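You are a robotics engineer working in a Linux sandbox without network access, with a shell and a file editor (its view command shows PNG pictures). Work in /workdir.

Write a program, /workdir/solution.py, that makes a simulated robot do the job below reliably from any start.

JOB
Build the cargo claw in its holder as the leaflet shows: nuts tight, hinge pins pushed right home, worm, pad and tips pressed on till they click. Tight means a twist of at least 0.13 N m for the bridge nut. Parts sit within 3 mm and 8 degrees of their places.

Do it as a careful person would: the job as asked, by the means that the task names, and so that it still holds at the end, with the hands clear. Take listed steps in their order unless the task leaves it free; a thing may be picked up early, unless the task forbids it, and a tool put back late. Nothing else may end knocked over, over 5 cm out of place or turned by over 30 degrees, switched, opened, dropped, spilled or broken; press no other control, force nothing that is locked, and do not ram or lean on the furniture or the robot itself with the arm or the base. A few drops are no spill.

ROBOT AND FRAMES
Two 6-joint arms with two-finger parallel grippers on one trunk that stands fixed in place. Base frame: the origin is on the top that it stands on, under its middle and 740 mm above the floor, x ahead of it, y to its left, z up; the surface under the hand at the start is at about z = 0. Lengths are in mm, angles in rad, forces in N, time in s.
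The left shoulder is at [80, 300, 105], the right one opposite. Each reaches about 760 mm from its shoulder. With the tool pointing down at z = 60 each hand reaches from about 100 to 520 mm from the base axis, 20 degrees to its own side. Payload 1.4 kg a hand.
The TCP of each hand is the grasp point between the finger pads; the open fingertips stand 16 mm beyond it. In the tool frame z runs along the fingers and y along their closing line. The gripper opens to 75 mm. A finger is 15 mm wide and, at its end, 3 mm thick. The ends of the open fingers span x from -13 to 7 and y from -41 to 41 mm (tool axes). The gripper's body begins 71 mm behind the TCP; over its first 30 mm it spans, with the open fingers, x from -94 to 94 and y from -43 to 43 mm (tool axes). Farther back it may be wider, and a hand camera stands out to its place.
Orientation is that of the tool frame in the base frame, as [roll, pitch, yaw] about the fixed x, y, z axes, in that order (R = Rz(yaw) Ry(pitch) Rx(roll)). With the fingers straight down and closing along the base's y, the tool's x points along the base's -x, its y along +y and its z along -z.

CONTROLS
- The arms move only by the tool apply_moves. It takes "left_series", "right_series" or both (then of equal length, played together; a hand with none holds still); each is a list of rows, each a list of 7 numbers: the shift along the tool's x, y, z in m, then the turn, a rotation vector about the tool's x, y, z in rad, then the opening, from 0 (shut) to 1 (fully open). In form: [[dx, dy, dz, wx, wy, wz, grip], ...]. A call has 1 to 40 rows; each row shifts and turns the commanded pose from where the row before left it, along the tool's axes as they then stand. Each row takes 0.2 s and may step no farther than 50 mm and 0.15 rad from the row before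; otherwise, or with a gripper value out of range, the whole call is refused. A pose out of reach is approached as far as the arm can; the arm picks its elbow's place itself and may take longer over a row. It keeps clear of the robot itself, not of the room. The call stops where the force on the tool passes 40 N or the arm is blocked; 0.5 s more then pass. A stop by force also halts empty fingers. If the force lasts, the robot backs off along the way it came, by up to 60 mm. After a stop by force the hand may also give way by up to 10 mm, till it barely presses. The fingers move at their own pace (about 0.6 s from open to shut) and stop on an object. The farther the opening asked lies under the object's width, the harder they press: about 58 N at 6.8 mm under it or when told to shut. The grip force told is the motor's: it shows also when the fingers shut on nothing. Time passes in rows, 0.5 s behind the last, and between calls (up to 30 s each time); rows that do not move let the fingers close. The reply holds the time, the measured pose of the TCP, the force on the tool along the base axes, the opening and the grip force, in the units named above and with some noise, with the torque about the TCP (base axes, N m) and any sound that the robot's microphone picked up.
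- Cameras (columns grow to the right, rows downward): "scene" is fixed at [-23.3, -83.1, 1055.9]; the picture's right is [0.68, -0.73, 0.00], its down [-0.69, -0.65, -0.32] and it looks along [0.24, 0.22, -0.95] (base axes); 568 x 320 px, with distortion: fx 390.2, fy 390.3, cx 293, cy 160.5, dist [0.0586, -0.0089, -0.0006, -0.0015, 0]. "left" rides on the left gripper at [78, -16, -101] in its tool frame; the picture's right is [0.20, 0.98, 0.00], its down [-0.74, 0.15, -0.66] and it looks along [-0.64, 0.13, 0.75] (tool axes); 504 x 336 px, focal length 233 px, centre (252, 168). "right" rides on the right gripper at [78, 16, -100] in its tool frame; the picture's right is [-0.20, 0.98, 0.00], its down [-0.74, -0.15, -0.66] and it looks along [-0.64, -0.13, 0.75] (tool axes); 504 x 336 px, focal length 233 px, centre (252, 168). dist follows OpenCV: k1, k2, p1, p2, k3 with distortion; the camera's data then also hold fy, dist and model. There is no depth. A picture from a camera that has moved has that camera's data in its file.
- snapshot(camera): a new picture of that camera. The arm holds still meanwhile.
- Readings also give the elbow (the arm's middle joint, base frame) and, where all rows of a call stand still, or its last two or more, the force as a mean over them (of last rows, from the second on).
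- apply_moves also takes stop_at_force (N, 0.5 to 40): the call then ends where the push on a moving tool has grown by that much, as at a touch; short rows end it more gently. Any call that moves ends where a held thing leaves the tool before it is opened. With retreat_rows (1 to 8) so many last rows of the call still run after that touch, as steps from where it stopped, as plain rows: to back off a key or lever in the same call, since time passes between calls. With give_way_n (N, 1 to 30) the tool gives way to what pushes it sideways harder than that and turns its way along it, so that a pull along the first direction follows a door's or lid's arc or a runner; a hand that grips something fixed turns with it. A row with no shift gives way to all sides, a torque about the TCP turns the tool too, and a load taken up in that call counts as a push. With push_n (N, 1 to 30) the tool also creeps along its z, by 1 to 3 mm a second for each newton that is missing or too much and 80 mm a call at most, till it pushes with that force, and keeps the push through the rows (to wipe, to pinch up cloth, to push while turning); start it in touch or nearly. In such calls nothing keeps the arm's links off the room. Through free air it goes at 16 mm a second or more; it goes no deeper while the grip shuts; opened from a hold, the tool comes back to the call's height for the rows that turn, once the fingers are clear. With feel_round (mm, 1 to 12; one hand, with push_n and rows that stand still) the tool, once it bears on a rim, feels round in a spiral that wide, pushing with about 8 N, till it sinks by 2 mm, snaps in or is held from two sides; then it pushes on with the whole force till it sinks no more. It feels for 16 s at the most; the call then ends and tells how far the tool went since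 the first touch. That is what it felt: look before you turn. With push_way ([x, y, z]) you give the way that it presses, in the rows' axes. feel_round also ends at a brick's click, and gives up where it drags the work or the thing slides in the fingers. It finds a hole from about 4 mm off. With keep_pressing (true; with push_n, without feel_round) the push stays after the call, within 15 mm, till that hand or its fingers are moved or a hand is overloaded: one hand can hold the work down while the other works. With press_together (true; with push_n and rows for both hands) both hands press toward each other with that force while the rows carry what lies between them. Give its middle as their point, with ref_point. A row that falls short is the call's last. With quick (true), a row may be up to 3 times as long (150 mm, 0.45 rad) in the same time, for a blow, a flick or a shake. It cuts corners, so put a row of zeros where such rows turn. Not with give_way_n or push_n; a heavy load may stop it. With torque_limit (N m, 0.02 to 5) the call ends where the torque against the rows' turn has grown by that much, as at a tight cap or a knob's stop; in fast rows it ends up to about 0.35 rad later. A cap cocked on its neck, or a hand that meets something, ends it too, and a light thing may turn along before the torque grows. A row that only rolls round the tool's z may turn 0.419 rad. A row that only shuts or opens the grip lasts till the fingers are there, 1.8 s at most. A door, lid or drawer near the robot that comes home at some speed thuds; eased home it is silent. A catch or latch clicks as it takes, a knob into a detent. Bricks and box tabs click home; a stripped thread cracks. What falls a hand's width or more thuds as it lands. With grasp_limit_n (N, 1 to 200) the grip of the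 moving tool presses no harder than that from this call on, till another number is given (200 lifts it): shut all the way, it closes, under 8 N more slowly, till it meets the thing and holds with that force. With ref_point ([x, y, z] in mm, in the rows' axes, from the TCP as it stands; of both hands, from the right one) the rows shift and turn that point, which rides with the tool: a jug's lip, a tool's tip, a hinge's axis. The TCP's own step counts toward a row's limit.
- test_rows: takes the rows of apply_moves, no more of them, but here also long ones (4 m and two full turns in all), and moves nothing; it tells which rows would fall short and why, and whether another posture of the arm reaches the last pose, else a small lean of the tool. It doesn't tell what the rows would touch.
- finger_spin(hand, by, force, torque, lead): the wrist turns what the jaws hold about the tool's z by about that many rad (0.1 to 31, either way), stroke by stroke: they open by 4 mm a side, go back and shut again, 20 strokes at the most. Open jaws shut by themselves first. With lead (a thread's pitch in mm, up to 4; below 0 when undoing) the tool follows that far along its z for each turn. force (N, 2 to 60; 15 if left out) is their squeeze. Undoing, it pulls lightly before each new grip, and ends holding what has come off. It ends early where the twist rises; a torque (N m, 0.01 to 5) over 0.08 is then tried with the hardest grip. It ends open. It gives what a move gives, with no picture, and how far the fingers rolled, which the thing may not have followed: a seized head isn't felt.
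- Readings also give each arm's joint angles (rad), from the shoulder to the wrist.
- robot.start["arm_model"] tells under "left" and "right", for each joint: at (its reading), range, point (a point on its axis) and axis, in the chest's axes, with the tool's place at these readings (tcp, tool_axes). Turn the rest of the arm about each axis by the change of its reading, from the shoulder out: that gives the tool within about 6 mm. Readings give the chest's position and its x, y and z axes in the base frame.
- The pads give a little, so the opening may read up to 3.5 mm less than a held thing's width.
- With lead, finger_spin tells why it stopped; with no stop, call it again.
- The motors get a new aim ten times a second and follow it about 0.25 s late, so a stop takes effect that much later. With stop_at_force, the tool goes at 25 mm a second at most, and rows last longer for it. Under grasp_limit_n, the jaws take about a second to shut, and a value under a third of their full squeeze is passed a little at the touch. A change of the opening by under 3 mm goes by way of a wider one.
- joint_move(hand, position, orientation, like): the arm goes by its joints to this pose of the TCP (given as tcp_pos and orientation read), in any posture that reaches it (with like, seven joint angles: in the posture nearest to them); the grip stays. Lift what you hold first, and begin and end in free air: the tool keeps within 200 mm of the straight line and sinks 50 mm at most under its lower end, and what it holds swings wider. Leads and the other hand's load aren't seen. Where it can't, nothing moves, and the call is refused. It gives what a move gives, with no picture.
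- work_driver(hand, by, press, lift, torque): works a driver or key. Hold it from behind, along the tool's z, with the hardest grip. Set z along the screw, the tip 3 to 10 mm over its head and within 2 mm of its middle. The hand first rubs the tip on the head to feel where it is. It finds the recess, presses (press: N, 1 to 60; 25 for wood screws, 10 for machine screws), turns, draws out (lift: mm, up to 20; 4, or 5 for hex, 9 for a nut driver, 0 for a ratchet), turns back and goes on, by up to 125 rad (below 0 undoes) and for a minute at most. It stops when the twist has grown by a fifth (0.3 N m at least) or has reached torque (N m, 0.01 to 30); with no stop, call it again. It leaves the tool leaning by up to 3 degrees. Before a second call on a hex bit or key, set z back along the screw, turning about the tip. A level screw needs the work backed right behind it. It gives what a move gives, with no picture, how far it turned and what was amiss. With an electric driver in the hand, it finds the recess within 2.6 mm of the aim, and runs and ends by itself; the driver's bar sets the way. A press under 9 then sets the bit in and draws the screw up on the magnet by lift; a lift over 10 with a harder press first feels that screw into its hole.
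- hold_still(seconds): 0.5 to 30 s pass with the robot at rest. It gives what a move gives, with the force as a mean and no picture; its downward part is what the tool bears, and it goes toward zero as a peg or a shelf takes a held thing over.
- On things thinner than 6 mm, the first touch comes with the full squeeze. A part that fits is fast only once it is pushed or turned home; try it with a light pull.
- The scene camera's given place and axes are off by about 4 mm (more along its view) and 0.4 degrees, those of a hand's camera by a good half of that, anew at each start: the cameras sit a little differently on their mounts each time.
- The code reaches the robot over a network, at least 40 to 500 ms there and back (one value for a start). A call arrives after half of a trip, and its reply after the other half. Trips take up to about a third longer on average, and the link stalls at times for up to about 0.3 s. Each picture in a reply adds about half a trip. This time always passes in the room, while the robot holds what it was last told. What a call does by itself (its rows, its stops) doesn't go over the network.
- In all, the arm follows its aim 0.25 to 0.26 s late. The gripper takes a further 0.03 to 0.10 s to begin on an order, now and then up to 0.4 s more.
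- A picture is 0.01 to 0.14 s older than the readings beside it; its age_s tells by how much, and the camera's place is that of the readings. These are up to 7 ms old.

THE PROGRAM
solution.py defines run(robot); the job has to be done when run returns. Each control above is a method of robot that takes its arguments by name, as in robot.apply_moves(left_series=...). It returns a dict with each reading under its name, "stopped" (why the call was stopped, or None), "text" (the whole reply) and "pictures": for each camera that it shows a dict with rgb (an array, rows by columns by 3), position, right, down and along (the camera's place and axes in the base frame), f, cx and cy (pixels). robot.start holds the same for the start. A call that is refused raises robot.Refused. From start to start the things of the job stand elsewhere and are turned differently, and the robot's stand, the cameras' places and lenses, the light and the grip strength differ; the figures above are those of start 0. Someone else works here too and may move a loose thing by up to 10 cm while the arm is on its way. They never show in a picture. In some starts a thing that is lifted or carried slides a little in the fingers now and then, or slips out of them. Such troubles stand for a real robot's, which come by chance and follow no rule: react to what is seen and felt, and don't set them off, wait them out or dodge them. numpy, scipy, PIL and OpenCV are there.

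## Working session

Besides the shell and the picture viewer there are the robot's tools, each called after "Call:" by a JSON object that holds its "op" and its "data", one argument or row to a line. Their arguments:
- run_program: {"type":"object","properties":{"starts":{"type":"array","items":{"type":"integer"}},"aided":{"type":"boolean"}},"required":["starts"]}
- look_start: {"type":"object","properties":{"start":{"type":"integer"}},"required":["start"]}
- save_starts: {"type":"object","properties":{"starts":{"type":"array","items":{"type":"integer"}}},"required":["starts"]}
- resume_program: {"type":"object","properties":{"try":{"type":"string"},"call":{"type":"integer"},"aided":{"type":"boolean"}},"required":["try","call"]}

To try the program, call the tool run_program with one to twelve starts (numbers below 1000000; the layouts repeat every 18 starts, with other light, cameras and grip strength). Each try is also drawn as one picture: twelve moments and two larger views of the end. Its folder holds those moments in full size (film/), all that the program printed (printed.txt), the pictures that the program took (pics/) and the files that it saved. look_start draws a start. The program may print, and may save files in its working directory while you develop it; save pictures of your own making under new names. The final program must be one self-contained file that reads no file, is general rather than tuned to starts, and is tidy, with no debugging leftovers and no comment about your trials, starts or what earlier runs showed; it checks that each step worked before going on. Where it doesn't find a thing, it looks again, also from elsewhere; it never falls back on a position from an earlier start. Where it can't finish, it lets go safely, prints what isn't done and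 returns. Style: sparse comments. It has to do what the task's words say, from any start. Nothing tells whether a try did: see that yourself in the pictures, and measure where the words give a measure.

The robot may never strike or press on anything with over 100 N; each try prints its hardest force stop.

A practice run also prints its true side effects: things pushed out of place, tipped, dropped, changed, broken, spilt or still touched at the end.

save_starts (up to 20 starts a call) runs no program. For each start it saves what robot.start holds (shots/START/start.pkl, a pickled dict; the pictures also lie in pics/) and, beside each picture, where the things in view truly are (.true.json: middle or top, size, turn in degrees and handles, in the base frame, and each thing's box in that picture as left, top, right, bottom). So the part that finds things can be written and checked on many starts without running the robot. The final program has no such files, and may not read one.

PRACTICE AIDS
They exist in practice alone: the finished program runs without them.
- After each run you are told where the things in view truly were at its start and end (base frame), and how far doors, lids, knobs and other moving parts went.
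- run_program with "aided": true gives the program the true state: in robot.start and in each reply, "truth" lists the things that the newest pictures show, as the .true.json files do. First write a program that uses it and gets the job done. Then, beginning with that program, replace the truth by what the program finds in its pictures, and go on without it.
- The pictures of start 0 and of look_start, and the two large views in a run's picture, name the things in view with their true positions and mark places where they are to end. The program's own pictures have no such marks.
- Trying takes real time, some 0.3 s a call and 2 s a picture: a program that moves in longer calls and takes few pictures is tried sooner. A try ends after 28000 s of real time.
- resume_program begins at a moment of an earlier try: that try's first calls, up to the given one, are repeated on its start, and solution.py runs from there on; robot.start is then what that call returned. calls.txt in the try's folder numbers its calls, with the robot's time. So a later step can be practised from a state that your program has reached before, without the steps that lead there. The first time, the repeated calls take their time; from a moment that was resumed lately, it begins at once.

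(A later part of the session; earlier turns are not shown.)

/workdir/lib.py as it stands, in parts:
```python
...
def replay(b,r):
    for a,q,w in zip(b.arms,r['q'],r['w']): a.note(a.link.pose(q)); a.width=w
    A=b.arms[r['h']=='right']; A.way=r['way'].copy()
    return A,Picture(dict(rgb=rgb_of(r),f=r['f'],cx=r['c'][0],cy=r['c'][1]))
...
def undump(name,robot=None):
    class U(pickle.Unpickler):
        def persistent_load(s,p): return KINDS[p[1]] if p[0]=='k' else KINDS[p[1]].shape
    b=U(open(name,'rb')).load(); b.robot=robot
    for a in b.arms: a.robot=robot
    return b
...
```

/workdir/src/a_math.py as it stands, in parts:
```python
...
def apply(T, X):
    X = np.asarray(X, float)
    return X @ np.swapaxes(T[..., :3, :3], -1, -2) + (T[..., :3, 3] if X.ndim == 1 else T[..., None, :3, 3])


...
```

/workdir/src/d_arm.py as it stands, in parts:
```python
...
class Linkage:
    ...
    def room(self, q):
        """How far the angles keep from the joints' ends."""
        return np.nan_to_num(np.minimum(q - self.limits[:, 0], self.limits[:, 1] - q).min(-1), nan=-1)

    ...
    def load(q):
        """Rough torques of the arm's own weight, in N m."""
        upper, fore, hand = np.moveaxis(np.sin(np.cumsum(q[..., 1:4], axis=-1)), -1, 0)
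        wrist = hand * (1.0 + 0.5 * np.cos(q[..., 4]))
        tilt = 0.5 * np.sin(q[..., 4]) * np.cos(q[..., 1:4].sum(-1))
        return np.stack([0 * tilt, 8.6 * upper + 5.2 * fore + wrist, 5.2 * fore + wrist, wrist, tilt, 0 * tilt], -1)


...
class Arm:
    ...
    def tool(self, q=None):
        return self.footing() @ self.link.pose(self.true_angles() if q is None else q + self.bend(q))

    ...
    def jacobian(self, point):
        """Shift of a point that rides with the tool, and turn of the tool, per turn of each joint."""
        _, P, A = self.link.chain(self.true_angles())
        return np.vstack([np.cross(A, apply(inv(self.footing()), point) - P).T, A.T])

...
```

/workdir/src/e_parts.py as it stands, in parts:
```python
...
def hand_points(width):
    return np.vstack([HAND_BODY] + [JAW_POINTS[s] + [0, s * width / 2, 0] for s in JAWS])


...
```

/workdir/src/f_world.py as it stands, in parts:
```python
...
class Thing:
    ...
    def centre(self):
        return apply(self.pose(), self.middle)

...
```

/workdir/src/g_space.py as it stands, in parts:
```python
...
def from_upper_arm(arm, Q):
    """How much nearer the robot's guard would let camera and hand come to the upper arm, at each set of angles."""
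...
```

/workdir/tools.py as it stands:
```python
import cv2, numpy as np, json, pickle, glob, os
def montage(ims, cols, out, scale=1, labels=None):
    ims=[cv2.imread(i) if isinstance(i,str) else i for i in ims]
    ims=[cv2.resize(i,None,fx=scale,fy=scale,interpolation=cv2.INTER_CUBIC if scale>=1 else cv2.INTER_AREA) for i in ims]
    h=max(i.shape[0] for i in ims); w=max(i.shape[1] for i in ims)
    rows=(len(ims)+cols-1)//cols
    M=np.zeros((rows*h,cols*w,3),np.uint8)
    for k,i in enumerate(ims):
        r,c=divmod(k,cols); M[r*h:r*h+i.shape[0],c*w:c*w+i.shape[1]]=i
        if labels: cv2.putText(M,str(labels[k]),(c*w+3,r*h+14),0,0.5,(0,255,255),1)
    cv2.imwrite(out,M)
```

```bash
cd /workdir; ./lg 023_start44 "MOVE 1533" 40 "relay|costs" | cut -c1-220; grep -n "MOVE 1533" -A 14 runs/023_start44/log.txt | cut -c1-200; cat v.py
```

```text
MOVE 1533 pin left 16.1 145 282 6 -> 305 -25 6 lean 40 14 0 2.4 0 0 19.1 
 #157 pin:0.7/0.6 
 #158 pin:0.7/1.3 
 nudge 0 18.6 0 -20.5 0 8.9 1.5 7.5 -2.6 1 1.2 1.7 
 nudge -3.2 0 10.2 -29.7 -4.5 4.5 -1.6 -0.5 -0.7 -1.5 -4.9 2.4 
 nudge -3.8 0 14.5 -29.6 0 0 -0.1 -0.1 3.9 -2.6 1.5 0 
 nudge -5 0 14.3 -27.9 0 0 -1.1 1.9 3.5 -1.2 1 -0.6 
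SETBACK 1564 the jaws did not get round the pin
MOVE 1567 pin left 22.3 145 282 6 -> 305 -25 6 lean 40 14 0 2.4 0 0 19.1 
 #159 pin:0.7/0.6 
 #160 pin:0.7/1.8 
 nudge 2.5 13.8 0 -22.4 0 -3.1 3.9 3.9 0.4 -2.7 -1.2 -0.9 
 nudge 3.4 11.3 0 -25.4 3.7 0 1.7 5.3 -2.5 -1.8 2.4 0.7 
 nudge 0 12.8 0 -26.7 0 -3.3 -1.6 1.1 0.1 -5.7 -0.5 -1.4 
 nudge 0 14 0 -25.7 0 0 0 3.1 -0.4 -2.8 0.6 1.4 
SETBACK 1592 the jaws did not get round the pin
MOVE 1595 pin left 27.5 145 282 6 -> 265 375 6 lean 40 14 0 2.4 0 0 19.1 
 #161 pin:0.7/0.7 
 #162 pin:0.7/1.8 
 nudge 0 17.4 0 -20.7 0 0 0.2 7.9 -1.5 -0.4 0.6 -0.2 
 nudge 0 0 8.4 -28 0 0 -1.3 -1.4 1.7 -1.5 1.7 -0.2 
 nudge 0 0 9.4 -28.4 0 3 -0.8 -0.4 2.4 -2.4 0.7 1.3 
 nudge 0 0 10.2 -28.4 0 0 1.5 1.4 2.5 -1.8 2.5 -0.1 
SETBACK 1622 the jaws did not get round the pin
MOVE 1626 pin left 33.6 145 282 6 -> 265 375 6 lean 40 14 0 2.4 0 0 19.1 
 #163 pin:0.7/0.7 
 #164 pin:0.7/1.6 
 nudge 2.6 15.2 0 -23.5 0 0 1.5 4.3 -0.1 -0.3 -0.3 -0.4 
 nudge 3.6 13.9 0 -27.8 0 0 1.7 2.9 -0.5 -3.7 -0.3 1.3 
 nudge 2.8 13.2 0 -28.6 0 0 -0.6 1.1 0 -4.9 -0.5 -0.7 
 nudge 0 13.1 0 -28.9 -2.9 0 -2.7 1.3 -0.1 -5.2 -2.7 -1 
SETBACK 1655 the jaws did not get round the pin
MOVE 1658 pin left 39.6 145 282 6 -> 265 375 6 lean 40 14 0 2.4 0 0 19.1 
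 #165 pin:0.7/0.7 
 #166 pin:0.7/1.8 
 nudge 0 15.1 0 -18.9 0 0 -0.3 4.2 -0.2 -0.9 -0.3 0.2 
 nudge -5.6 14.6 0 -20.2 0 0 -1.5 5.9 -2.3 0.8 3.1 0.4 
 nudge 0 0 8 -29.3 0 0 -0.1 -0.6 0 -3.9 0.1 -0.3 
 nudge 0 0 10.6 -28.5 2.9 0 1.3 1.3 1.8 -2.4 4.7 -0.3 
SETBACK 1686 the jaws did not get round the pin
747:MOVE 1533 pin left 16.1 [145. 282.   6.] -> [305. -25.   6.] lean 40 [14.   0.   2.4] [ 0.    0.   19.15]
748-  travel left [5.0, 17.19934935562503, 5.0]
749-    #157 pin:0.79/0.6 
750-    #158 pin:0.78/1.3 
751-      nudge [  0.   18.6   0.  -20.5   0.    8.9] [ 1.5  7.5 -2.6  1.   1.2  1.7]
752-      nudge [ -3.2   0.   10.2 -29.7  -4.5   4.5] [-1.6 -0.5 -0.7 -1.5 -4.9  2.4]
753-      nudge [ -3.8   0.   14.5 -29.6   0.    0. ] [-0.1 -0.1  3.9 -2.6  1.5  0. ]
754-      nudge [ -5.    0.   14.3 -27.9   0.    0. ] [-1.1  1.9  3.5 -1.2  1.  -0.6]
755-SETBACK 1564 the jaws did not get round the pin
756-  costs [[2.4, 4.0, 2.9], [2.3, 3.4, 2.8], [40.0, 40.0, 40.0]]
757-  relay [24.7]
758-  relay [24.4]
759-  relay [27.7 25.8]
760-  relay [27.1  inf]
761-  relay [23.4 22.3]
"v.py run idx,idx,.. [zoom]: pictures with fitted outlines about the held part"
from lib import *
d=glob.glob('runs/'+sys.argv[1])[0]; R=pickle.load(open(d+'/rec.pkl','rb')); r0=float(sys.argv[3]) if len(sys.argv)>3 else 70; ims=[]
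for i in sys.argv[2].split(','):
    plain=i.endswith('p'); i=int(i.rstrip('p')); r=R[i]; pic=pic_of(r); F=r.get('fits',[])
    F0=[f for f in F if f[0]!='holder']
    c=pic.project(apply(F0[0][1],KINDS[F0[0][0]].middle)) if F0 and r0<160 else pic.centre
    im=draw(pic,[] if plain else [(f[3],f[4]) for f in F],190/r0,(c[0]-r0,c[1]-r0,2*r0,2*r0))[:378,:378].copy() if r0<160 else draw(pic,[] if plain else [(f[3],f[4]) for f in F],1.5)
    cv2.putText(im,str(i),(5,20),0,0.7,(0,0,255),2); ims.append(im)
n=min(len(ims),4 if r0<160 else 2)
while len(ims)%n: ims.append(0*ims[0])
cv2.imwrite('v/a.png',np.vstack([np.hstack(ims[k:k+n]) for k in range(0,len(ims),n)]))
```

```bash
cd /workdir; cat src/i_plan.py; cat src/g_space.py
```

```text
# ---------------------------------------------------------------- choosing grips

Ledge = namedtuple("Ledge", "depth room centre")
Stance = namedtuple("Stance", "cost turn out")
Move = namedtuple("Move", "cost arm part seat hold width out put")
NO_MOVE = Move(np.inf, *[None] * 7)
LOOSE, HOVER = 4, 10


class Seat:
    """Where the hand leaves a part: its pose on a parent, the ledges that it may catch on (how far short of home,
    the room to either side and the middle of that room), the forces to press it home with, how far it then sinks
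    by itself, how far short of home a stop means that it jams, how far short it may seem when it is home,
    and the play that it has there. The gate is the first narrow ledge."""

    def __init__(self, kind, parent, T, ledges=(), presses=(5,), clicks=False, sinks=0, jams=np.inf, slack=2.2,
                 way=-UP, nose=(0, 0, 0), turns=None, play=spread([0.3, 0.3, 0.15], 0.4)):
        self.kind, self.parent, self.T, self.part = kind, parent, T, None
        self.ledges = [Ledge(depth, np.array([x, y], float), np.r_[centre or 0, 0]) for depth, x, y, *centre in ledges]
        self.gate = next((ledge for ledge in self.ledges if ledge.room.min() < 2), None)
        self.entry = ledges[0][0] if ledges else 0
        self.presses, self.clicks, self.sinks, self.jams, self.slack, self.play = presses, clicks, sinks, jams, slack, play
        self.own_axes, self.nose = np.vstack([np.eye(3)[np.equal(way, 0)], way]), np.array(nose, float)
        self.turns, self.gap = kind.turns if turns is None else turns, LOOSE if parent else 10

    def pose(self):
        return self.parent.pose() @ self.T if self.parent else self.T

    def axes(self):
        """Two directions across the part's way, and that way."""
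        return self.own_axes @ self.pose()[:3, :3].T

    def way(self):
        return self.axes()[2]


class Planner(Bench):
    """Chooses arms, grips and the order of like parts."""

    def ease(self, arm, terrain, poses, points, least=0.07):
        """A cost for each tool pose that grows near the joints' ends and near obstacles."""
        tilt, cant = np.degrees([np.arccos(np.clip(-poses[:, 2, 2], -1, 1)), np.arcsin(np.minimum(abs(poses[:, 2, 1]), 1))])
        cost, ok = np.full(len(poses), np.inf), np.flatnonzero((tilt < 68) & (cant < 42))
        Q = arm.joints_for(poses[ok])
        room = arm.link.room(Q)
        ok, Q, room = ok[room > least], Q[room > least], room[room > least]
        awkward = 0.5 * Q[:, 4] ** 2 + np.maximum(tilt[ok] - 46, 0) / 5 + np.maximum(cant[ok] - 7, 0) / 6
        clear = terrain.around(arm, Q, points)
        cost[ok] = np.where(clear > 0, 0.12 / room + 3.5 / np.maximum(clear, 1) + awkward, np.inf)
        return cost

    def stances(self, arm, terrain, kind, W, turns, grips, opening, lift, least=0.07):
        """For each grip, the best way to stand at a part at W, to move it by lift, and to leave it."""
        poses = (W @ turns @ grips[:, None]).reshape(-1, 4, 4)
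        points, body = hand_points(opening)[::2], apply(W, kind.shape.V)
        cost = self.ease(arm, terrain, poses, points, least)
        for share in (1, 0.5):
            ok = np.isfinite(cost)
            cost[ok] = np.maximum(cost[ok], 0.6 * self.ease(arm, terrain, moved(poses[ok], share * lift), points, least))
        leaving, outs = np.full(len(poses), np.inf), np.zeros((len(poses), 3))
        # Only on an upright part, held from above, can the jaws leave in another way than straight back.
        plain = np.outer((grips[:, 2, 2] < -0.6) & (abs(grips[:, 2, 1]) < 0.15), (W @ turns)[:, 2, 2] > 0.98).ravel()
        for slant in (0, 0.5, 1, 2):
            ok = np.flatnonzero(np.isfinite(cost) & (leaving > 0.4 + slant / 2) & (plain | (slant == 1)))
            ways = (1 - slant) * UP - slant * poses[ok, :3, 2]
            ways /= norm(ways, axis=1)[:, None]
            tip = np.einsum("nij,nj->ni", apply(poses[ok], points), ways).min(1)
            out = ways * ((ways @ body.T).max(1) - tip + 9)[:, None]
            effort = np.max([self.ease(arm, terrain, moved(poses[ok], share * out), points, least) for share in (0.3, 0.65, 1)], 0)
            effort = 0.3 * effort + slant / 2 + norm(out, axis=1) / 200
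            better = effort < leaving[ok]
            leaving[ok[better]], outs[ok[better]] = effort[better], out[better]
        ok = np.isfinite(cost)
        cost[ok] += leaving[ok] + np.interp(from_upper_arm(arm, arm.joints_for(poses[ok])), [0, 8, 18, 35], [8, 2.5, 0.5, 0])
        for name, T, penalty in self.shunned:
            if name == arm.name:
                cost[(abs(poses - T)[:, :3] < [0.15, 0.15, 0.15, 8]).all((1, 2))] += penalty
        cost, outs = cost.reshape(len(grips), -1), outs.reshape(len(grips), -1, 3)
        return [Stance(cost[g, k], turns[k], outs[g, k]) for g, k in enumerate(cost.argmin(1))]

    def lift(self, part):
        return UP * (HOVER + 22 if part.kind is FINGER else 22) if part.exit is None else part.exit

    def picks(self, arm, terrain, part):
        """The best stance at a part for each of its grips."""
        kind, stances = part.kind, {}
        for width in np.unique(kind.widths):
            some = np.flatnonzero(kind.widths == width)
            stances.update(zip(some, self.stances(arm, terrain, kind, part.pose(), kind.turns, kind.grips[some],
                                                  width + part.gap, self.lift(part))))
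        return {g: stance for g, stance in stances.items() if np.isfinite(stance.cost)}

    def moves(self, parts, seats, reserved=()):
        """The best move of each part to each seat, with room left for parts in the reserved seats."""
        kind, best = seats[0].kind, dict.fromkeys(itertools.product(parts, seats), NO_MOVE)
        for arm in self.hands:
            plain = self.terrain(arm)
            picks = {part: self.picks(arm, self.terrain(arm, part) if part in self.things else plain, part) for part in parts}
            usable = np.array(sorted(set().union(*picks.values())), int)
            for seat in seats if len(usable) else ():
                others = [(kind, other.pose()) for other in reserved if other is not seat]
                terrain = self.terrain(arm, None, others) if others else plain
                for width in np.unique(kind.widths[usable]):
                    some = usable[kind.widths[usable] == width]
                    puts = self.stances(arm, terrain, kind, seat.pose(), seat.turns, kind.grips[some], width + seat.gap,
                                        -seat.way() * (seat.entry + HOVER))
                    for part, (g, put) in itertools.product(parts, zip(some, puts)):
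                        if pick := picks[part].get(g):
                            cost = kind.costs[g] + pick.cost + 1.5 * put.cost + 0.3 * (arm is not self.active)
                            if cost < best[part, seat].cost:
                                best[part, seat] = Move(cost, arm, part, seat, pick.turn @ kind.grips[g], width, pick.out,
                                                        seat.pose() @ put.turn @ kind.grips[g])
        return best

    def next_pair(self, parts, seats):
        """Shares out the parts among the seats; returns the pair that would be hardest to do last."""
        cost = {pair: min(move.cost, 40) for pair, move in self.moves(parts, seats, seats).items()}
        shares = [list(zip(chosen, order)) for chosen in itertools.combinations(parts, min(len(parts), len(seats)))
                  for order in itertools.permutations(seats, len(chosen))]
        log("  costs", np.array([[cost[p, s] for s in seats] for p in parts]).round(1).tolist())  #dev
        return max(min(shares, key=lambda pairs: sum(cost[pair] ** 2 for pair in pairs)), key=cost.get)

    def allowed(self, move):
        """Asks the robot's own guard about both ends of a move."""
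        self.use(move.arm)
        for T, away in ((move.part.pose() @ move.hold, 0), (move.put, -move.seat.way() * (move.seat.entry + HOVER))):
            if not move.arm.admits(moved(T, away)):
                self.shunned.append((move.arm.name, T, np.inf))
                return False
        return True

    def plan(self, part, seat):
        """The best move of a part to a seat that the robot allows."""
        for _ in range(10):
            move = self.moves([part], [seat])[part, seat]
            if move is NO_MOVE or self.allowed(move):
                return move
        return NO_MOVE

    def spots(self, kind, rest, arms, askew=False):
        """For a few places on bare table, the roomiest and handiest for some arms first, a seat for each heading
        of a part in the pose rest. If askew, the part may also be let go with a small tilt."""
        bare = grown(grown(self.table, 1), -1) & ~self.footprints()
        keep = bare & (CELLS[..., 0] > 110) & (CELLS[..., 0] < NEAR - 20)
        cells, room = CELLS[keep], 10 * distance_transform_edt(bare)[keep] - kind.radius
        reach = {arm: norm(cells - arm.link.base, axis=1) for arm in self.hands}
        own, (near, far) = np.min([reach[arm] for arm in arms], 0), np.sort([*reach.values()], 0)[[0, -1]]
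        worth = np.minimum(room, 60) - far / 8 - np.maximum([own - 360, 240 - near, 150 - cells[:, 0]], 0).sum(0) / 2
        worth[(room < 12) | (near < 160) | (own > 480)] = -np.inf
        rest, turns = moved(rest, -apply(rest, kind.middle) * [1, 1, 0]), kind.turns
        if askew and kind not in (FINGER, PIN):
            tilts = [turn_y(-15), turn_y(15)] + [turn_x(-15), turn_x(15)] * (kind.period > 90)
            turns = np.array([*turns, *(inv(rest) @ resting(rest @ turn @ tilt, kind.shape.V) for turn in turns for tilt in tilts)])
        headings = np.arange(0, kind.period if rest[2, 2] > 0.99 else 360, 30)
        for _ in range(8):
            if np.isfinite(worth).any():
                spot = cells[worth.argmax()]
                worth[norm(cells - spot, axis=1) < 75] = -np.inf
                yield [Seat(kind, None, shift(*spot) @ turn_z(heading) @ rest, turns=turns) for heading in headings]

    def relay(self, part, spots, seats, fair):
        """The move to the best of some stops on the way to any of some seats, with the cost of both legs."""
        best = np.inf, None
        for k, stops in enumerate(spots):
            first = self.moves([part], stops)
            stops = [stop for stop in stops if first[part, stop].cost < best[0]]
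            probes = [Thing(Belief(), part.kind, stop.pose(), 0) for stop in stops]
            second = self.moves(probes, seats) if stops else {}
            costs = [(first[part, stop].cost + min(second[probe, seat].cost for seat in seats), stop)
                     for stop, probe in zip(stops, probes)]
            best = min([best, *costs], key=lambda pair: pair[0])
            log("  relay", np.round([c for c, _ in costs], 1))  #dev
            if best[0] < fair + 3 * k:
                break
        move = self.plan(part, best[1]) if best[1] else NO_MOVE
        return move if move is NO_MOVE else move._replace(cost=best[0])

    def handiest_move(self, part, seat, arms):
        """The move of a part to its seat, or first to a handier place. A fallen part is stood up first, if it can be,
        and for that it may have to be laid down anew."""
        kind, move = part.kind, self.plan(part, seat)
        fallen = not kind.stands(part.pose())
        if fallen or move.cost > 9:
            detour = self.relay(part, self.spots(kind, kind.upright, arms, fallen), [seat], 22 if fallen else 8)
            move = detour if detour.cost < move.cost + 15 * fallen else move
        for rest in (resting(part.pose(), kind.shape.V), kind.side) * fallen:
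            if move is NO_MOVE:
                stands = next(self.spots(kind, kind.upright, self.hands, True), [])
                move = self.relay(part, self.spots(kind, rest, arms, True), stands + [seat], 35)
        return move

    def next_move(self, part, seat):
        """The handiest move of a part toward its seat, if need be with a narrower opening of the jaws."""
        for part.gap in (WIDE, NARROW):
            arms = [arm for arm in self.hands if self.picks(arm, self.terrain(arm, part), part)]
            if arms and (move := self.handiest_move(part, seat, arms)) is not NO_MOVE:
                return move
        return NO_MOVE
# ---------------------------------------------------------------- free space and ways through it

GIRTH = 38


def from_upper_arm(arm, Q):
    """How much nearer the robot's guard would let camera and hand come to the upper arm, at each set of angles."""
    points = np.vstack([(100, -18 * np.sign(arm.link.base[1]), -112), HAND_BODY[HAND_BODY[:, 0] <= 20][::3]])
    shoulder, elbow = np.moveaxis(arm.link.points(Q)[:, :2, None], 1, 0)
    X, way = apply(arm.link.pose(Q), points) - shoulder, (elbow - shoulder) / arm.link.lengths[0]
    gaps = norm(X - np.maximum((X * way).sum(-1, keepdims=True), 0) * way, axis=2)
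    return np.minimum(gaps[:, 0] - 47, gaps[:, 1:].min(1) - 52)


class Terrain:
    """Height maps of the obstacles, grown by each of a few margins for the hand and for the arm's links.
    The claw's fingers overhang, so the hand is tested against their true shape."""

    MARGINS, LINK_MARGINS = (1, 2.5, 5, 10, 20), (5, 20)
    CORNER, SIZE = np.array([-300, -1000]), (1200, 2000)

    def __init__(self, solids, fingers):
        bulges = [apply(T, V) for T in fingers for V, _ in FINGER.shape.solids]
        self.fingers, self.beside_finger = fingers, self.heights(bulges, [20])[20]
        self.maps = self.heights(solids, self.MARGINS) | self.heights(solids + bulges, np.add(self.LINK_MARGINS, GIRTH))

    def heights(self, solids, widths):
        maps = {width: np.zeros(self.SIZE, np.int16) for width in widths}
        for V in sorted(solids, key=lambda V: V[:, 2].max()):
            outline = cv2.convexHull(np.round(8 * (V[:, :2] - self.CORNER)[:, ::-1]).astype(np.int32))
            for width, heights in maps.items():
                top = int(4 * (V[:, 2].max() + width))
                cv2.fillConvexPoly(heights, outline, top, shift=3)
                cv2.polylines(heights, [outline], True, top, int(2 * width), shift=3)
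        return {width: heights.ravel() for width, heights in maps.items()}

    def clearance(self, X, margins, girth, floor):
        """The widest margin that each set of balls keeps; from the table it keeps floor times as much."""
        at = np.clip(X[..., :2] - self.CORNER + 0.5, 0, np.subtract(self.SIZE, 1)).astype(np.int32)
        cell, z = at[..., 0] * self.SIZE[1] + at[..., 1], 4 * X[..., 2]
        clear, open_ = np.zeros(len(X)), np.arange(len(X))
        for margin in margins:
            heights = np.maximum(self.maps[girth + margin][cell[open_]], 4 * (girth + max(1.5, floor * margin)))
            open_ = open_[(z[open_] > heights).all(1)]
            clear[open_] = margin
        if not girth:
            row, point = np.nonzero((z < self.beside_finger[cell]) & (clear > 0)[:, None])
            for T in self.fingers if len(row) else ():
                gaps = FINGER.shape.distances(apply(inv(T), X[row, point]))
                np.minimum.at(clear, row, gaps * (gaps > 1.3))
        return clear

    def around(self, arm, Q, points, floor=0.0):
        """The clearance of the forearm, and of points that ride with the tool, at each set of angles."""
        clear, share = np.zeros(len(Q)), np.linspace(0, 1, 9)[:, None]
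        for first in range(0, len(Q), 200):
            q = Q[first:first + 200]
            P = arm.link.points(q)
            motor = P[:, 2:] - 52 * (spin(2, q[:, 0]) @ spin(1, q[:, 1:4].sum(1)))[:, None, :, 0]
            links = np.concatenate([P[:, 1:2] + share * (P[:, 2:3] - P[:, 1:2]), P[:, 3:], motor], 1)
            clear[first:first + 200] = np.min([self.clearance(apply(arm.tool(q), points), self.MARGINS, 0, floor),
                                               self.clearance(links, self.LINK_MARGINS, GIRTH, floor),
                                               np.maximum(from_upper_arm(arm, q), 0)], 0)
        return clear

    def route(self, arm, goal, points, rng):
        """Angles to pass on the way to goal, each with the least clearance of its leg."""
        ends = np.array([arm.q, goal])
        high = np.c_[ends[:, 0], [[-0.2, 1.1, 1.6]] * 2, ends[:, 4:]]
        vias = [ends + (high - ends) * share for share in (0.15, 0.35, 0.6, 1)]
        vias += [arm.within_limits(arm.joints_for(moved(arm.tool(ends), UP * rise))) for rise in (20, 45, 80)]
        vias = np.vstack(vias)
        vias = np.vstack([vias, np.repeat(vias, 2, axis=0) + rng.normal(0, 0.2, (2 * len(vias), 6))])
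        vias = vias[arm.link.room(vias) > 0]
        nodes = np.vstack([ends, vias[self.around(arm, vias, points) > 0]])
        length = norm((nodes[:, None] - nodes) * [400, 400, 300, 240, 190, 110], axis=2)
        cost, clear = length + 120, {}
        while True:
            before = dijkstra(cost, indices=0, return_predecessors=True)[1]
            if before[1] < 0:
                return []
            path = [1]
            while path[0]:
                path.insert(0, before[path[0]])
            legs = list(zip(path, path[1:]))
            if all(leg in clear for leg in legs):
                return [(nodes[b], clear[a, b]) for a, b in legs]
            for a, b in set(legs) - set(clear):
                n = int(length[a, b] / 12) + 2
                c = self.around(arm, nodes[a] + (nodes[b] - nodes[a]) * (np.arange(n)[:, None] + 0.5) / n, points, 3)
                clear[a, b] = c.min()
                # Only the first steps may graze something, if the arm already stands that close.
                excused = min(np.argmax(np.r_[c, 1] > 0), 4) * (a == 0)
                risk = length[a, b] * np.mean((20 / np.maximum(c, 1)) ** 1.3 - 1) + 3000 * excused
                cost[a, b] = 0 if (c == 0).sum() > excused else cost[a, b] + risk
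```

```bash
cd /workdir; python v.py 023_start44 157,158 200; grep -E "^ *(78[0-9]|79[0-9])" runs/023_start44/calls.txt | cut -c1-260; cat runs/023_start44/printed.txt | tail -20; cat src/e_parts.py
```

```text
780 1549.9 s apply_moves
781 1551.8 s apply_moves
782 1552.9 s joint_move
783 1553.2 s snapshot
784 1556.0 s apply_moves
785 1556.3 s snapshot
786 1558.4 s apply_moves
787 1560.3 s apply_moves
788 1562.2 s apply_moves
789 1564.0 s apply_moves
790 1565.2 s apply_moves
791 1567.1 s apply_moves
792 1578.3 s test_rows
793 1578.7 s test_rows
794 1579.8 s apply_moves
795 1580.8 s joint_move
796 1581.1 s snapshot
797 1584.0 s apply_moves
798 1584.3 s snapshot
799 1586.4 s apply_moves
# ---------------------------------------------------------------- what the things look like

STUD, HINGE, PIN_HEAD = 26.92, (46.02, 0, 63.6), 24
CLEVISES = [turn_z(45 + 90 * k) for k in range(4)]
SLOT_STEP = 58
SLOTS = [shift(0, SLOT_STEP * (k - 1.5), 10) for k in range(4)]


def holder_solids():
    solids = [(box(-80, 80, -80, 80, 0, 10, 8.6), "plate"), (box(-51.55, 51.55, -51.55, 51.55, 10, 14.65, 4), "grey"),
              (box(-10.66, 10.66, -13.76, -10.91, 14.65, 34.65), "grey"),
              (box(-10.66, 10.66, 31.39, 33.17, 14.65, 34.65), "grey")]
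    for s in (-1, 1):
        solids += [(rod(5.12, 14.65, 77, s * STUD), "post"),
                   (lathe((2.64, 77), (2.64, 96.65), (1.64, 98.65), x=s * STUD), "bright"),
                   (box(s * 10.66, s * 13.68, -13.76, 33.17, 14.65, 34.65), "grey")]
    cheek = [(32.97, 14.65), (58.77, 14.65), (58.77, 70.8), (55.92, 73.65), (35.82, 73.65), (32.97, 70.8)]
    for k, clevis in enumerate(CLEVISES):
        solids += placed(turn_z(90 * k), [(box(52.75, 61.31, -15.24, 15.24, 10, 19.3), "black")])
        solids += placed(clevis, [
            (slab(cheek, 6.19, 12.85), "grey"), (slab(cheek, -12.85, -6.19), "grey"),
            (box(32.97, 58.77, -6.19, 6.19, 14.65, 51.6), "grey"), (box(56.9, 58.77, -6.19, 6.19, 51.6, 57.5), "grey"),
            (box(32.97, 35.7, -6.19, 6.19, 51.6, 57.5), "grey"),
            (slab(circle(5.08, HINGE[0], HINGE[2]), -12.9, -12), "brass"),
            (slab(circle(2.26, HINGE[0], HINGE[2]), -12.95, -12), "hole")])
    return solids


def servo_solids():
    body = [(box(-9.8, 9.8, -10.1, 30.3, z0, z1), m)
            for z0, z1, m in ((0, 9.25, "black"), (9.25, 26.15, "purple"), (26.15, 37.2, "black"))]
    flanges = [(box(-8.7, 8.7, y0, y1, 26.45, 29), "black") for y0, y1 in ((-17.35, -10.1), (30.3, 37.55))]
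    return body + flanges + [(lathe((2.7, 37.2), (2.7, 43), (1.7, 44)), "brass")]


def bridge_solids():
    solids = [(rod(11.5, 0, 11.65), "blue"), (lathe((3.5, 11.65), (3.5, 17), (2.5, 18)), "steel"),
              (box(-STUD, STUD, -3.35, 3.35, 0, 11.2), "blue")]
    for x in (-STUD, STUD):
        solids += [(rod(6.35, 0, 11.45, x), "blue"), (rod(2.4, 10, 11.5, x), "hole")]
    return solids


def pin_solids():
    rims = [(4.2 + 1.5 * np.sin(a), 1.5 * np.sin(a) + 0.02, 1.5 - 1.5 * np.cos(a)) for a in rad(np.linspace(0, 90, 5))]
    head = loft(*[(rect(-half, half, -half, half, r), z) for half, r, inset in rims for z in (inset - PIN_HEAD, -inset)])
    return placed(turn_y(90), [(head, "orange"), (lathe((2.1, 0), (2.1, 22), (1.1, 23.2)), "steel")])


def finger_solids():
    outlines = ([(-32.6, 8), (-9.6, 8), (-9.6, 24.9), (-30.6, 24.9)], [(-9.6, 0), (9.6, 0), (9.6, 24.9), (-9.6, 24.9)],
                [(-9.6, 24.9), (9.6, 24.9), (29.6, 58.3), (15.6, 58.3)],
                [(15.6, 58.3), (29.6, 58.3), (11.3, 91), (-2, 91), (-2, 88)])
    return [(slab(outline, -6.1, 6.1), "white") for outline in outlines] + [(box(0.8, 9, -4, 4, 91, 101), "white")]


def rack_solids():
    cheeks = [(box(-13.7, 13.7, side * 6.5, side * 12.2, 0, 14.75), "wood") for side in (-1, 1)]
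    return [(box(-40, 40, -115, 115, 0, 10, 4), "wood")] + [s for slot in SLOTS for s in placed(slot, cheeks)]


WORM_SOLIDS = [(lathe((9.6, 0), (11.7, 4.2), (11.7, 17.8), (9.75, 21.4)), "cream"),
               (lathe((3.35, 21.4), (3.35, 30.5), (2.3, 32)), "steel")]
BUSH_SOLIDS = [(rod(7.65, 0, 10), "brass"), (rod(4.1, -0.05, 10.05), "hole")]
NUT_SOLIDS = [(rod(4.5, 0, 4.5), "mirror"), (rod(8.45, 4.5, 13.9), "mirror"), (rod(8.45, 13.9, 14), "bright"),
              (rod(2.46, -0.05, 14.05), "hole")]
PAD_SOLIDS = [(lathe((10.8, 0), (11.05, 12.7), (8, 16)), "black")]
TIP_SOLIDS = [(loft((square(7.35), 0), (square(7.55), 16.3), (square(6.1), 20)), "red")]


def jaw_solids(side):
    """One jaw, with its pad at y = 0."""
    layers = [(rect(back, front, side * inner, side * outer), z) for z, back, front, inner, outer in (
        (14, -3.74, 5.95, -0.24, 2.62), (8, -11.36, 5.41, 0.06, 4.05), (0, -19.78, 5.47, 0.46, 5.46),
        (-11.92, -30.6, 5.57, 1.06, 7.45), (-49.72, -62, 5.86, 2.95, 23), (-70, -94, 5.9, 3, 23))]
    return [(loft(a, b), "jaw") for a, b in zip(layers, layers[1:])]


JAWS = {side: Shape(jaw_solids(side)) for side in (-1, 1)}
PALM = Shape([(box(-90, 14, -43, 43, -100, -56), "jaw")])
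HAND_BODY = surface([
    (box(-94, 6, -43, 43, -84, -70), "jaw"), (rod(33, -205, -78, -44), "jaw"),
    (box(70, 102, -33, 33, -125, -93), "jaw"), (box(-16, 80, -22, 22, -138, -116), "jaw")], 10)
JAW_POINTS = {side: np.vstack([surface(JAWS[side].solids, 4.5), box(-3, 5.9, 0, 2.6 * side, 15.9, 16)]) for side in JAWS}
PINCH = np.array([0.5, 0, 10])
TABLE = 0.6


def hand_points(width):
    return np.vstack([HAND_BODY] + [JAW_POINTS[s] + [0, s * width / 2, 0] for s in JAWS])


def pointing(heading, lean):
    """A tool that points down with its jaws' slopes toward heading, and leans that way."""
    return turn_z(heading) @ turn_y(180 - lean)


def grips(width, points, headings=(0,), cost=0.0):
    """Tool poses in a part's frame, each with the part's width there and a cost."""
    return [(shift(*point) @ pointing(heading, lean) @ shift(*-PINCH), width,
             cost + 0.2 * k + ((lean - 10) / 35) ** 2 + (max(lean - 28, 0) / 12) ** 2)
            for k, point in enumerate(points) for heading in headings for lean in range(-45, 51, 5)]


def side_grips(width, points, headings=(0,), slant=0):
    """Grips from the side and from below, for a part that has fallen over; shallow, to clear the table."""
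    depth = lambda lean: shift(*-PINCH) @ shift(z=-2 - 3 * abs(np.sin(rad(2 * lean))))
    return [(shift(*point) @ turn_y(slant) @ pointing(heading, lean) @ depth(lean), width, 8 + 0.5 * k)
            for k, point in enumerate(points) for heading in headings for lean in range(45, 316, 10)]


def folds(n, turn=turn_z):
    return [turn(360 * k / n) for k in range(n)]


def resting(T, points):
    """A pose moved up or down until the lowest of some points is on the table."""
    return moved(T, UP * (TABLE - apply(T, points)[:, 2].min()))


class Kind:
    """A sort of thing: its shape and leading tints, the turns that leave it the same, and its grips."""

    def __init__(self, name, solids, key, turns, holds=(), count=1, headings=range(0, 360, 20), side=turn_y(90)):
        self.name, self.shape, self.key, self.count = name, Shape(solids), tint_set(key), count
        self.turns, self.round = np.array(turns), len(turns) > 4
        self.middle = (self.shape.V.min(0) + self.shape.V.max(0)) / 2
        self.radius = norm(self.shape.V - self.middle, axis=1).max()
        self.upright, self.side = (resting(np.eye(4), self.shape.V) if holds else np.eye(4)), resting(side, self.shape.V)
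        self.period = 360 / len([turn for turn in turns if turn[2, 2] > 0.99])
        self.rests = [turn_z(heading) @ self.upright for heading in headings if heading < self.period]
        if holds:
            self.grips, self.widths, self.costs = (np.array(column) for column in zip(*filter(self.fits, holds)))
            self.points = surface(solids, 4)

    def fits(self, hold):
        """Whether the hand touches the part with its pads alone, there and on its way in."""
        T, width, _ = hold
        places = (T, width + 2), (T, width + 8), (T @ shift(z=-7), width + 4), (T @ shift(z=-14), width + 4)
        return all(self.shape.distances(apply(U, hand_points(gap)), 1.0).min() > 0 for U, gap in places)

    def stands(self, T):
        return (T @ self.turns)[:, 2, 2].max() > 0.985

    def stood(self, T):
        """The pose on the table into which a part settles that is nearly upright at T."""
        T = T @ self.turns[(T @ self.turns)[:, 2, 2].argmax()]
        level = turn_z(yaw_of(T)) @ self.upright
        return moved(level, (apply(T, self.middle) - apply(level, self.middle)) * [1, 1, 0])

    def about_middle(self, mm, deg):
        """Covariance of a pose that is unsure in every way that shows."""
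        A = adjoint(shift(*self.middle))
        return A @ spread(mm, [deg, deg, 0.01 if self.round else deg]) @ A.T


HOLDER = Kind("holder", holder_solids(), "dark", folds(1), headings=range(-40, 41, 10))
RACK = Kind("rack", rack_solids(), "wood brass", folds(2), headings=range(0, 180, 10))
SERVO = Kind("servo", servo_solids(), "dark purple", folds(1),
             grips(20, [(0, y, 34) for y in (10, 15, 5, 0, 20)], (90, 270)) + grips(40.6, [(0, 10.1, 38.8)], (0, 180), 2.5)
             + side_grips(40.6, [(0, 10.1, 13), (0, 10.1, 7), (-4, 10.1, 37), (4, 10.1, 37)], (0, 180))
             + side_grips(20, [(0, 22, 28), (0, -2, 28), (0, 10, 8)], (90, 270)))
SPLINE, END_FOR_END = surface(SERVO.shape.solids[-1:], 1.5), shift(0, 20.2) @ turn_z(180)
WORM = Kind("worm", WORM_SOLIDS, "light", folds(24), grips(23.4, [(0, 0, 13), (0, 0, 17)]) + side_grips(23.4, [(0, 0, 13)]))
BUSH = Kind("bush", BUSH_SOLIDS, "brass", folds(24), grips(15.6, [(0, 0, 9.5)]) + side_grips(15.6, [(0, 0, 7)]))
BRIDGE = Kind("bridge", bridge_solids(), "blue", folds(2),
              grips(23.2, [(0, 0, 9.8)]) + grips(66.7, [(0, 0, 9.8)], (90,), 5)
              + side_grips(23.2, [(0, 0, 7)]) + side_grips(65.8, [(0, y, 7) for y in (0, -4, 4)], (90, 79, 101)), side=turn_x(90))
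NUT = Kind("nut", NUT_SOLIDS, "light", folds(24), grips(17, [(0, 0, 12)]) + side_grips(17, [(0, 0, 10)]), 2)
PAD = Kind("pad", PAD_SOLIDS, "dark", folds(24), grips(22, [(0, 0, 10)]) + side_grips(22, [(0, 0, 9)]))
FINGER = Kind("finger", finger_solids(), "light", folds(1),
              grips(12, [(11, 0, 42), (17, 0, 51), (21, 0, 60), (15, 0, 71), (9, 0, 82)], (0, 180))
              + side_grips(12, [(11, 0, 42), (15, 0, 71), (-15, 0, 17)], (0, 180))
              + side_grips(12.2, [(16.5, 0, 69), (12.5, 0, 76)], (90, 270), -30)
              + side_grips(14, [(9.5, 0, 39), (14, 0, 45.5)], (90, 270), 34), 4, headings=(), side=turn_x(90))
PIN = Kind("pin", pin_solids(), "orange brass", folds(4, turn_x),
           grips(11.8, [(x, 0, 3.8) for x in (-14, -18, -21)], (0, 180)) + grips(11.8, [(-2.5, 0, 3.8)], (0, 180), 3)
           + grips(47.4, [(-0.4, 0, 3)], (90, 270), 6) + grips(4.2, [(14, 0, 2.4), (14, 0, 3.6)], (0, 180), 5), 4)
TIP = Kind("tip", TIP_SOLIDS, "red", folds(4), grips(15, [(0, 0, 11)]) + side_grips(20, [(0, 0, 10)], (90,), 90)
           + side_grips(15, [(x, 0, z) for x in (0, 4) for z in (11, 16, 5)]), 4)
PARTS = [SERVO, WORM, BUSH, BRIDGE, NUT, PAD, FINGER, PIN, TIP]
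```

View /workdir/v/a.png

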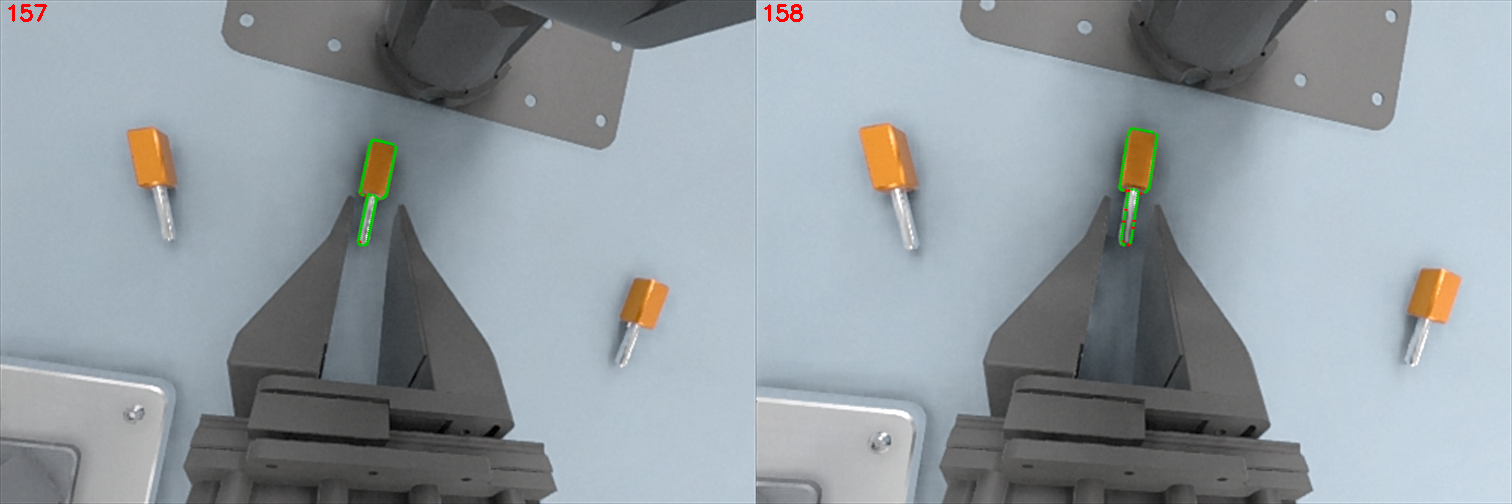

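```bash
cd /workdir; ls runs/023_start44/film; ls runs/023_start44/*.pkl; cat > t41.py <<'E'
from lib import *
d='runs/023_start44'; R=pickle.load(open(d+'/rec.pkl','rb')); b=undump(d+'/bench776.pkl')
for i in (158,160,162):
    r=R[i]; A,pic=replay(b,r); T=A.tool(); print(i,'q',A.q,'room',A.link.room(A.q),'tcp',T[:3,3],'z',T[:3,2],'guard',from_upper_arm(A,A.q[None]))
    X=apply(T,hand_points(A.width)); k=np.argsort(X[:,2])[:3]; print(X[k]); X=apply(T,HAND_BODY); k=np.argsort(X[:,2])[:3]; print(X[k])
    J=A.jacobian(apply(T,PINCH))
    for ch in ([0,18.6,0,-20.5,0,8.9],[-5,0,14.3,-27.9,0,0],[0,14,0,-25.7,0,0]): print('   ',J@np.array(ch)/1000*[1,1,1,57,57,57])
    print([(t['name'],t['centre']) for t in r['truth']])
print(A.link.limits)
print([(t.kind.name,t.centre().round()) for t in b.things])
E
python t41.py
```

```text
00_0s.png
01_57s.png
02_109s.png
03_244s.png
04_377s.png
05_583s.png
06_808s.png
07_1002s.png
08_1236s.png
09_1703s.png
10_2095s.png
11_2451s.png
runs/023_start44/bench.pkl
runs/023_start44/bench141.pkl
runs/023_start44/bench166.pkl
runs/023_start44/bench206.pkl
runs/023_start44/bench253.pkl
runs/023_start44/bench282.pkl
runs/023_start44/bench308.pkl
runs/023_start44/bench491.pkl
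runs/023_start44/bench571.pkl
runs/023_start44/bench651.pkl
runs/023_start44/bench685.pkl
runs/023_start44/bench718.pkl
runs/023_start44/bench776.pkl
runs/023_start44/bench914.pkl
runs/023_start44/end.pkl
runs/023_start44/rec.pkl
runs/023_start44/start.pkl
158 q [-0.08  0.32  2.04  1.44  0.09 -0.03] room 0.3408042168904184 tcp [165.11 281.26  20.74] z [-0.65 -0.01 -0.76] guard [8.06]
[[157.1  269.7    6.66]
 [157.06 272.3    6.66]
 [156.82 290.     6.66]]
[[282.6  239.89  12.45]
 [281.41 325.88  12.47]
 [282.88 313.61  13.99]]
    [ 1.58  0.27 -5.24 -0.35 -0.11 -0.38]
    [-0.54 -0.37 -5.22 -0.06 -0.77 -0.29]
    [ 2.81 -0.23 -5.99 -0.05 -0.66  0.  ]
[('claw servo', [325.0, 143.0, 36.0]), ('bronze bush', [325.0, 133.0, 79.0]), ('bearing bridge', [326.0, 133.0, 85.0]), ('toothed finger', [357.0, 165.0, 102.0]), ('hinge pin', [180.0, 429.0, 6.0]), ('toothed finger', [342.0, 116.0, 101.0]), ('hinge pin', [145.0, 281.0, 6.0]), ('toothed finger', [294.0, 165.0, 102.0]), ('toothed finger', [295.0, 101.0, 102.0]), ('hinge pin', [162.0, 191.0, 6.0]), ('worm gear', [325.0, 133.0, 68.0]), ('bridge nut', [299.0, 133.0, 95.0]), ('bridge nut', [353.0, 133.0, 95.0]), ('palm pad', [326.0, 133.0, 97.0]), ('rubber tip', [462.0, 12.0, 10.0]), ('rubber tip', [426.0, 8.0, 10.0])]
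160 q [-0.08  0.32  2.04  1.44  0.08 -0.02] room 0.34022910859471933 tcp [164.56 281.64  20.96] z [-0.65 -0.   -0.76] guard [7.13]
[[156.35 293.04   6.86]
 [156.36 290.44   6.87]
 [156.43 272.74   6.9 ]]
[[281.3  325.07  12.58]
 [281.63 239.07  12.72]
 [282.66 312.8   14.12]]
    [ 1.59  0.26 -5.24 -0.35 -0.11 -0.38]
    [-0.54 -0.37 -5.23 -0.07 -0.77 -0.29]
    [ 2.81 -0.24 -5.99 -0.06 -0.66  0.  ]
[('claw servo', [325.0, 143.0, 36.0]), ('bronze bush', [325.0, 133.0, 79.0]), ('bearing bridge', [326.0, 133.0, 85.0]), ('toothed finger', [357.0, 165.0, 102.0]), ('hinge pin', [180.0, 429.0, 6.0]), ('toothed finger', [342.0, 116.0, 101.0]), ('hinge pin', [145.0, 281.0, 6.0]), ('toothed finger', [294.0, 165.0, 102.0]), ('toothed finger', [295.0, 101.0, 102.0]), ('hinge pin', [162.0, 191.0, 6.0]), ('worm gear', [325.0, 133.0, 68.0]), ('bridge nut', [299.0, 133.0, 95.0]), ('bridge nut', [353.0, 133.0, 95.0]), ('palm pad', [326.0, 133.0, 97.0]), ('rubber tip', [462.0, 12.0, 10.0]), ('rubber tip', [426.0, 8.0, 10.0])]
162 q [-0.08  0.32  2.04  1.44  0.08 -0.03] room 0.34061579466311276 tcp [165.24 281.64  20.85] z [-0.65 -0.   -0.76] guard [7.59]
[[157.05 293.05   6.75]
 [157.06 290.45   6.75]
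 [157.14 272.75   6.75]]
[[281.97 325.16  12.78]
 [282.35 239.16  12.79]
 [283.33 312.88  14.3 ]]
    [ 1.59  0.26 -5.24 -0.35 -0.11 -0.38]
    [-0.53 -0.37 -5.23 -0.07 -0.77 -0.29]
    [ 2.82 -0.24 -5.99 -0.06 -0.66  0.  ]
[('claw servo', [325.0, 143.0, 36.0]), ('bronze bush', [325.0, 133.0, 79.0]), ('bearing bridge', [326.0, 133.0, 85.0]), ('toothed finger', [357.0, 165.0, 102.0]), ('hinge pin', [180.0, 429.0, 6.0]), ('toothed finger', [342.0, 116.0, 101.0]), ('hinge pin', [145.0, 281.0, 6.0]), ('toothed finger', [294.0, 165.0, 102.0]), ('toothed finger', [295.0, 101.0, 102.0]), ('hinge pin', [162.0, 191.0, 6.0]), ('worm gear', [325.0, 133.0, 68.0]), ('bridge nut', [299.0, 133.0, 95.0]), ('bridge nut', [353.0, 133.0, 95.0]), ('palm pad', [326.0, 133.0, 97.0]), ('rubber tip', [462.0, 12.0, 10.0]), ('rubber tip', [426.0, 8.0, 10.0])]
[[-3.02  2.58]
 [-1.54  2.06]
 [ 0.12  2.81]
 [-1.3   1.78]
 [-1.54  1.54]
 [-2.06  2.06]]
[('holder', array([327., 133.,  49.])), ('nut', array([300., 134.,  95.])), ('bridge', array([327., 133.,  86.])), ('worm', array([327., 134.,  68.])), ('bush', array([327., 133.,  79.])), ('rack', array([417., 361.,  12.])), ('finger', array([295., 165., 102.])), ('finger', array([358., 102., 102.])), ('finger', array([358., 165., 102.])), ('tip', array([427.,   8.,  11.])), ('tip', array([463.,  13.,  11.])), ('pin', array([369., 156.,  64.])), ('pin', array([162., 191.,   6.])), ('pin', array([179., 431.,   6.])), ('pin', array([145., 282.,   6.])), ('pad', array([327., 133.,  97.])), ('nut', array([354., 133.,  95.])), ('tip', array([ 484., -129.,   11.])), ('tip', array([ 372., -225.,   11.])), ('servo', array([327., 144.,  37.])), ('finger', array([295., 102., 102.]))]
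```

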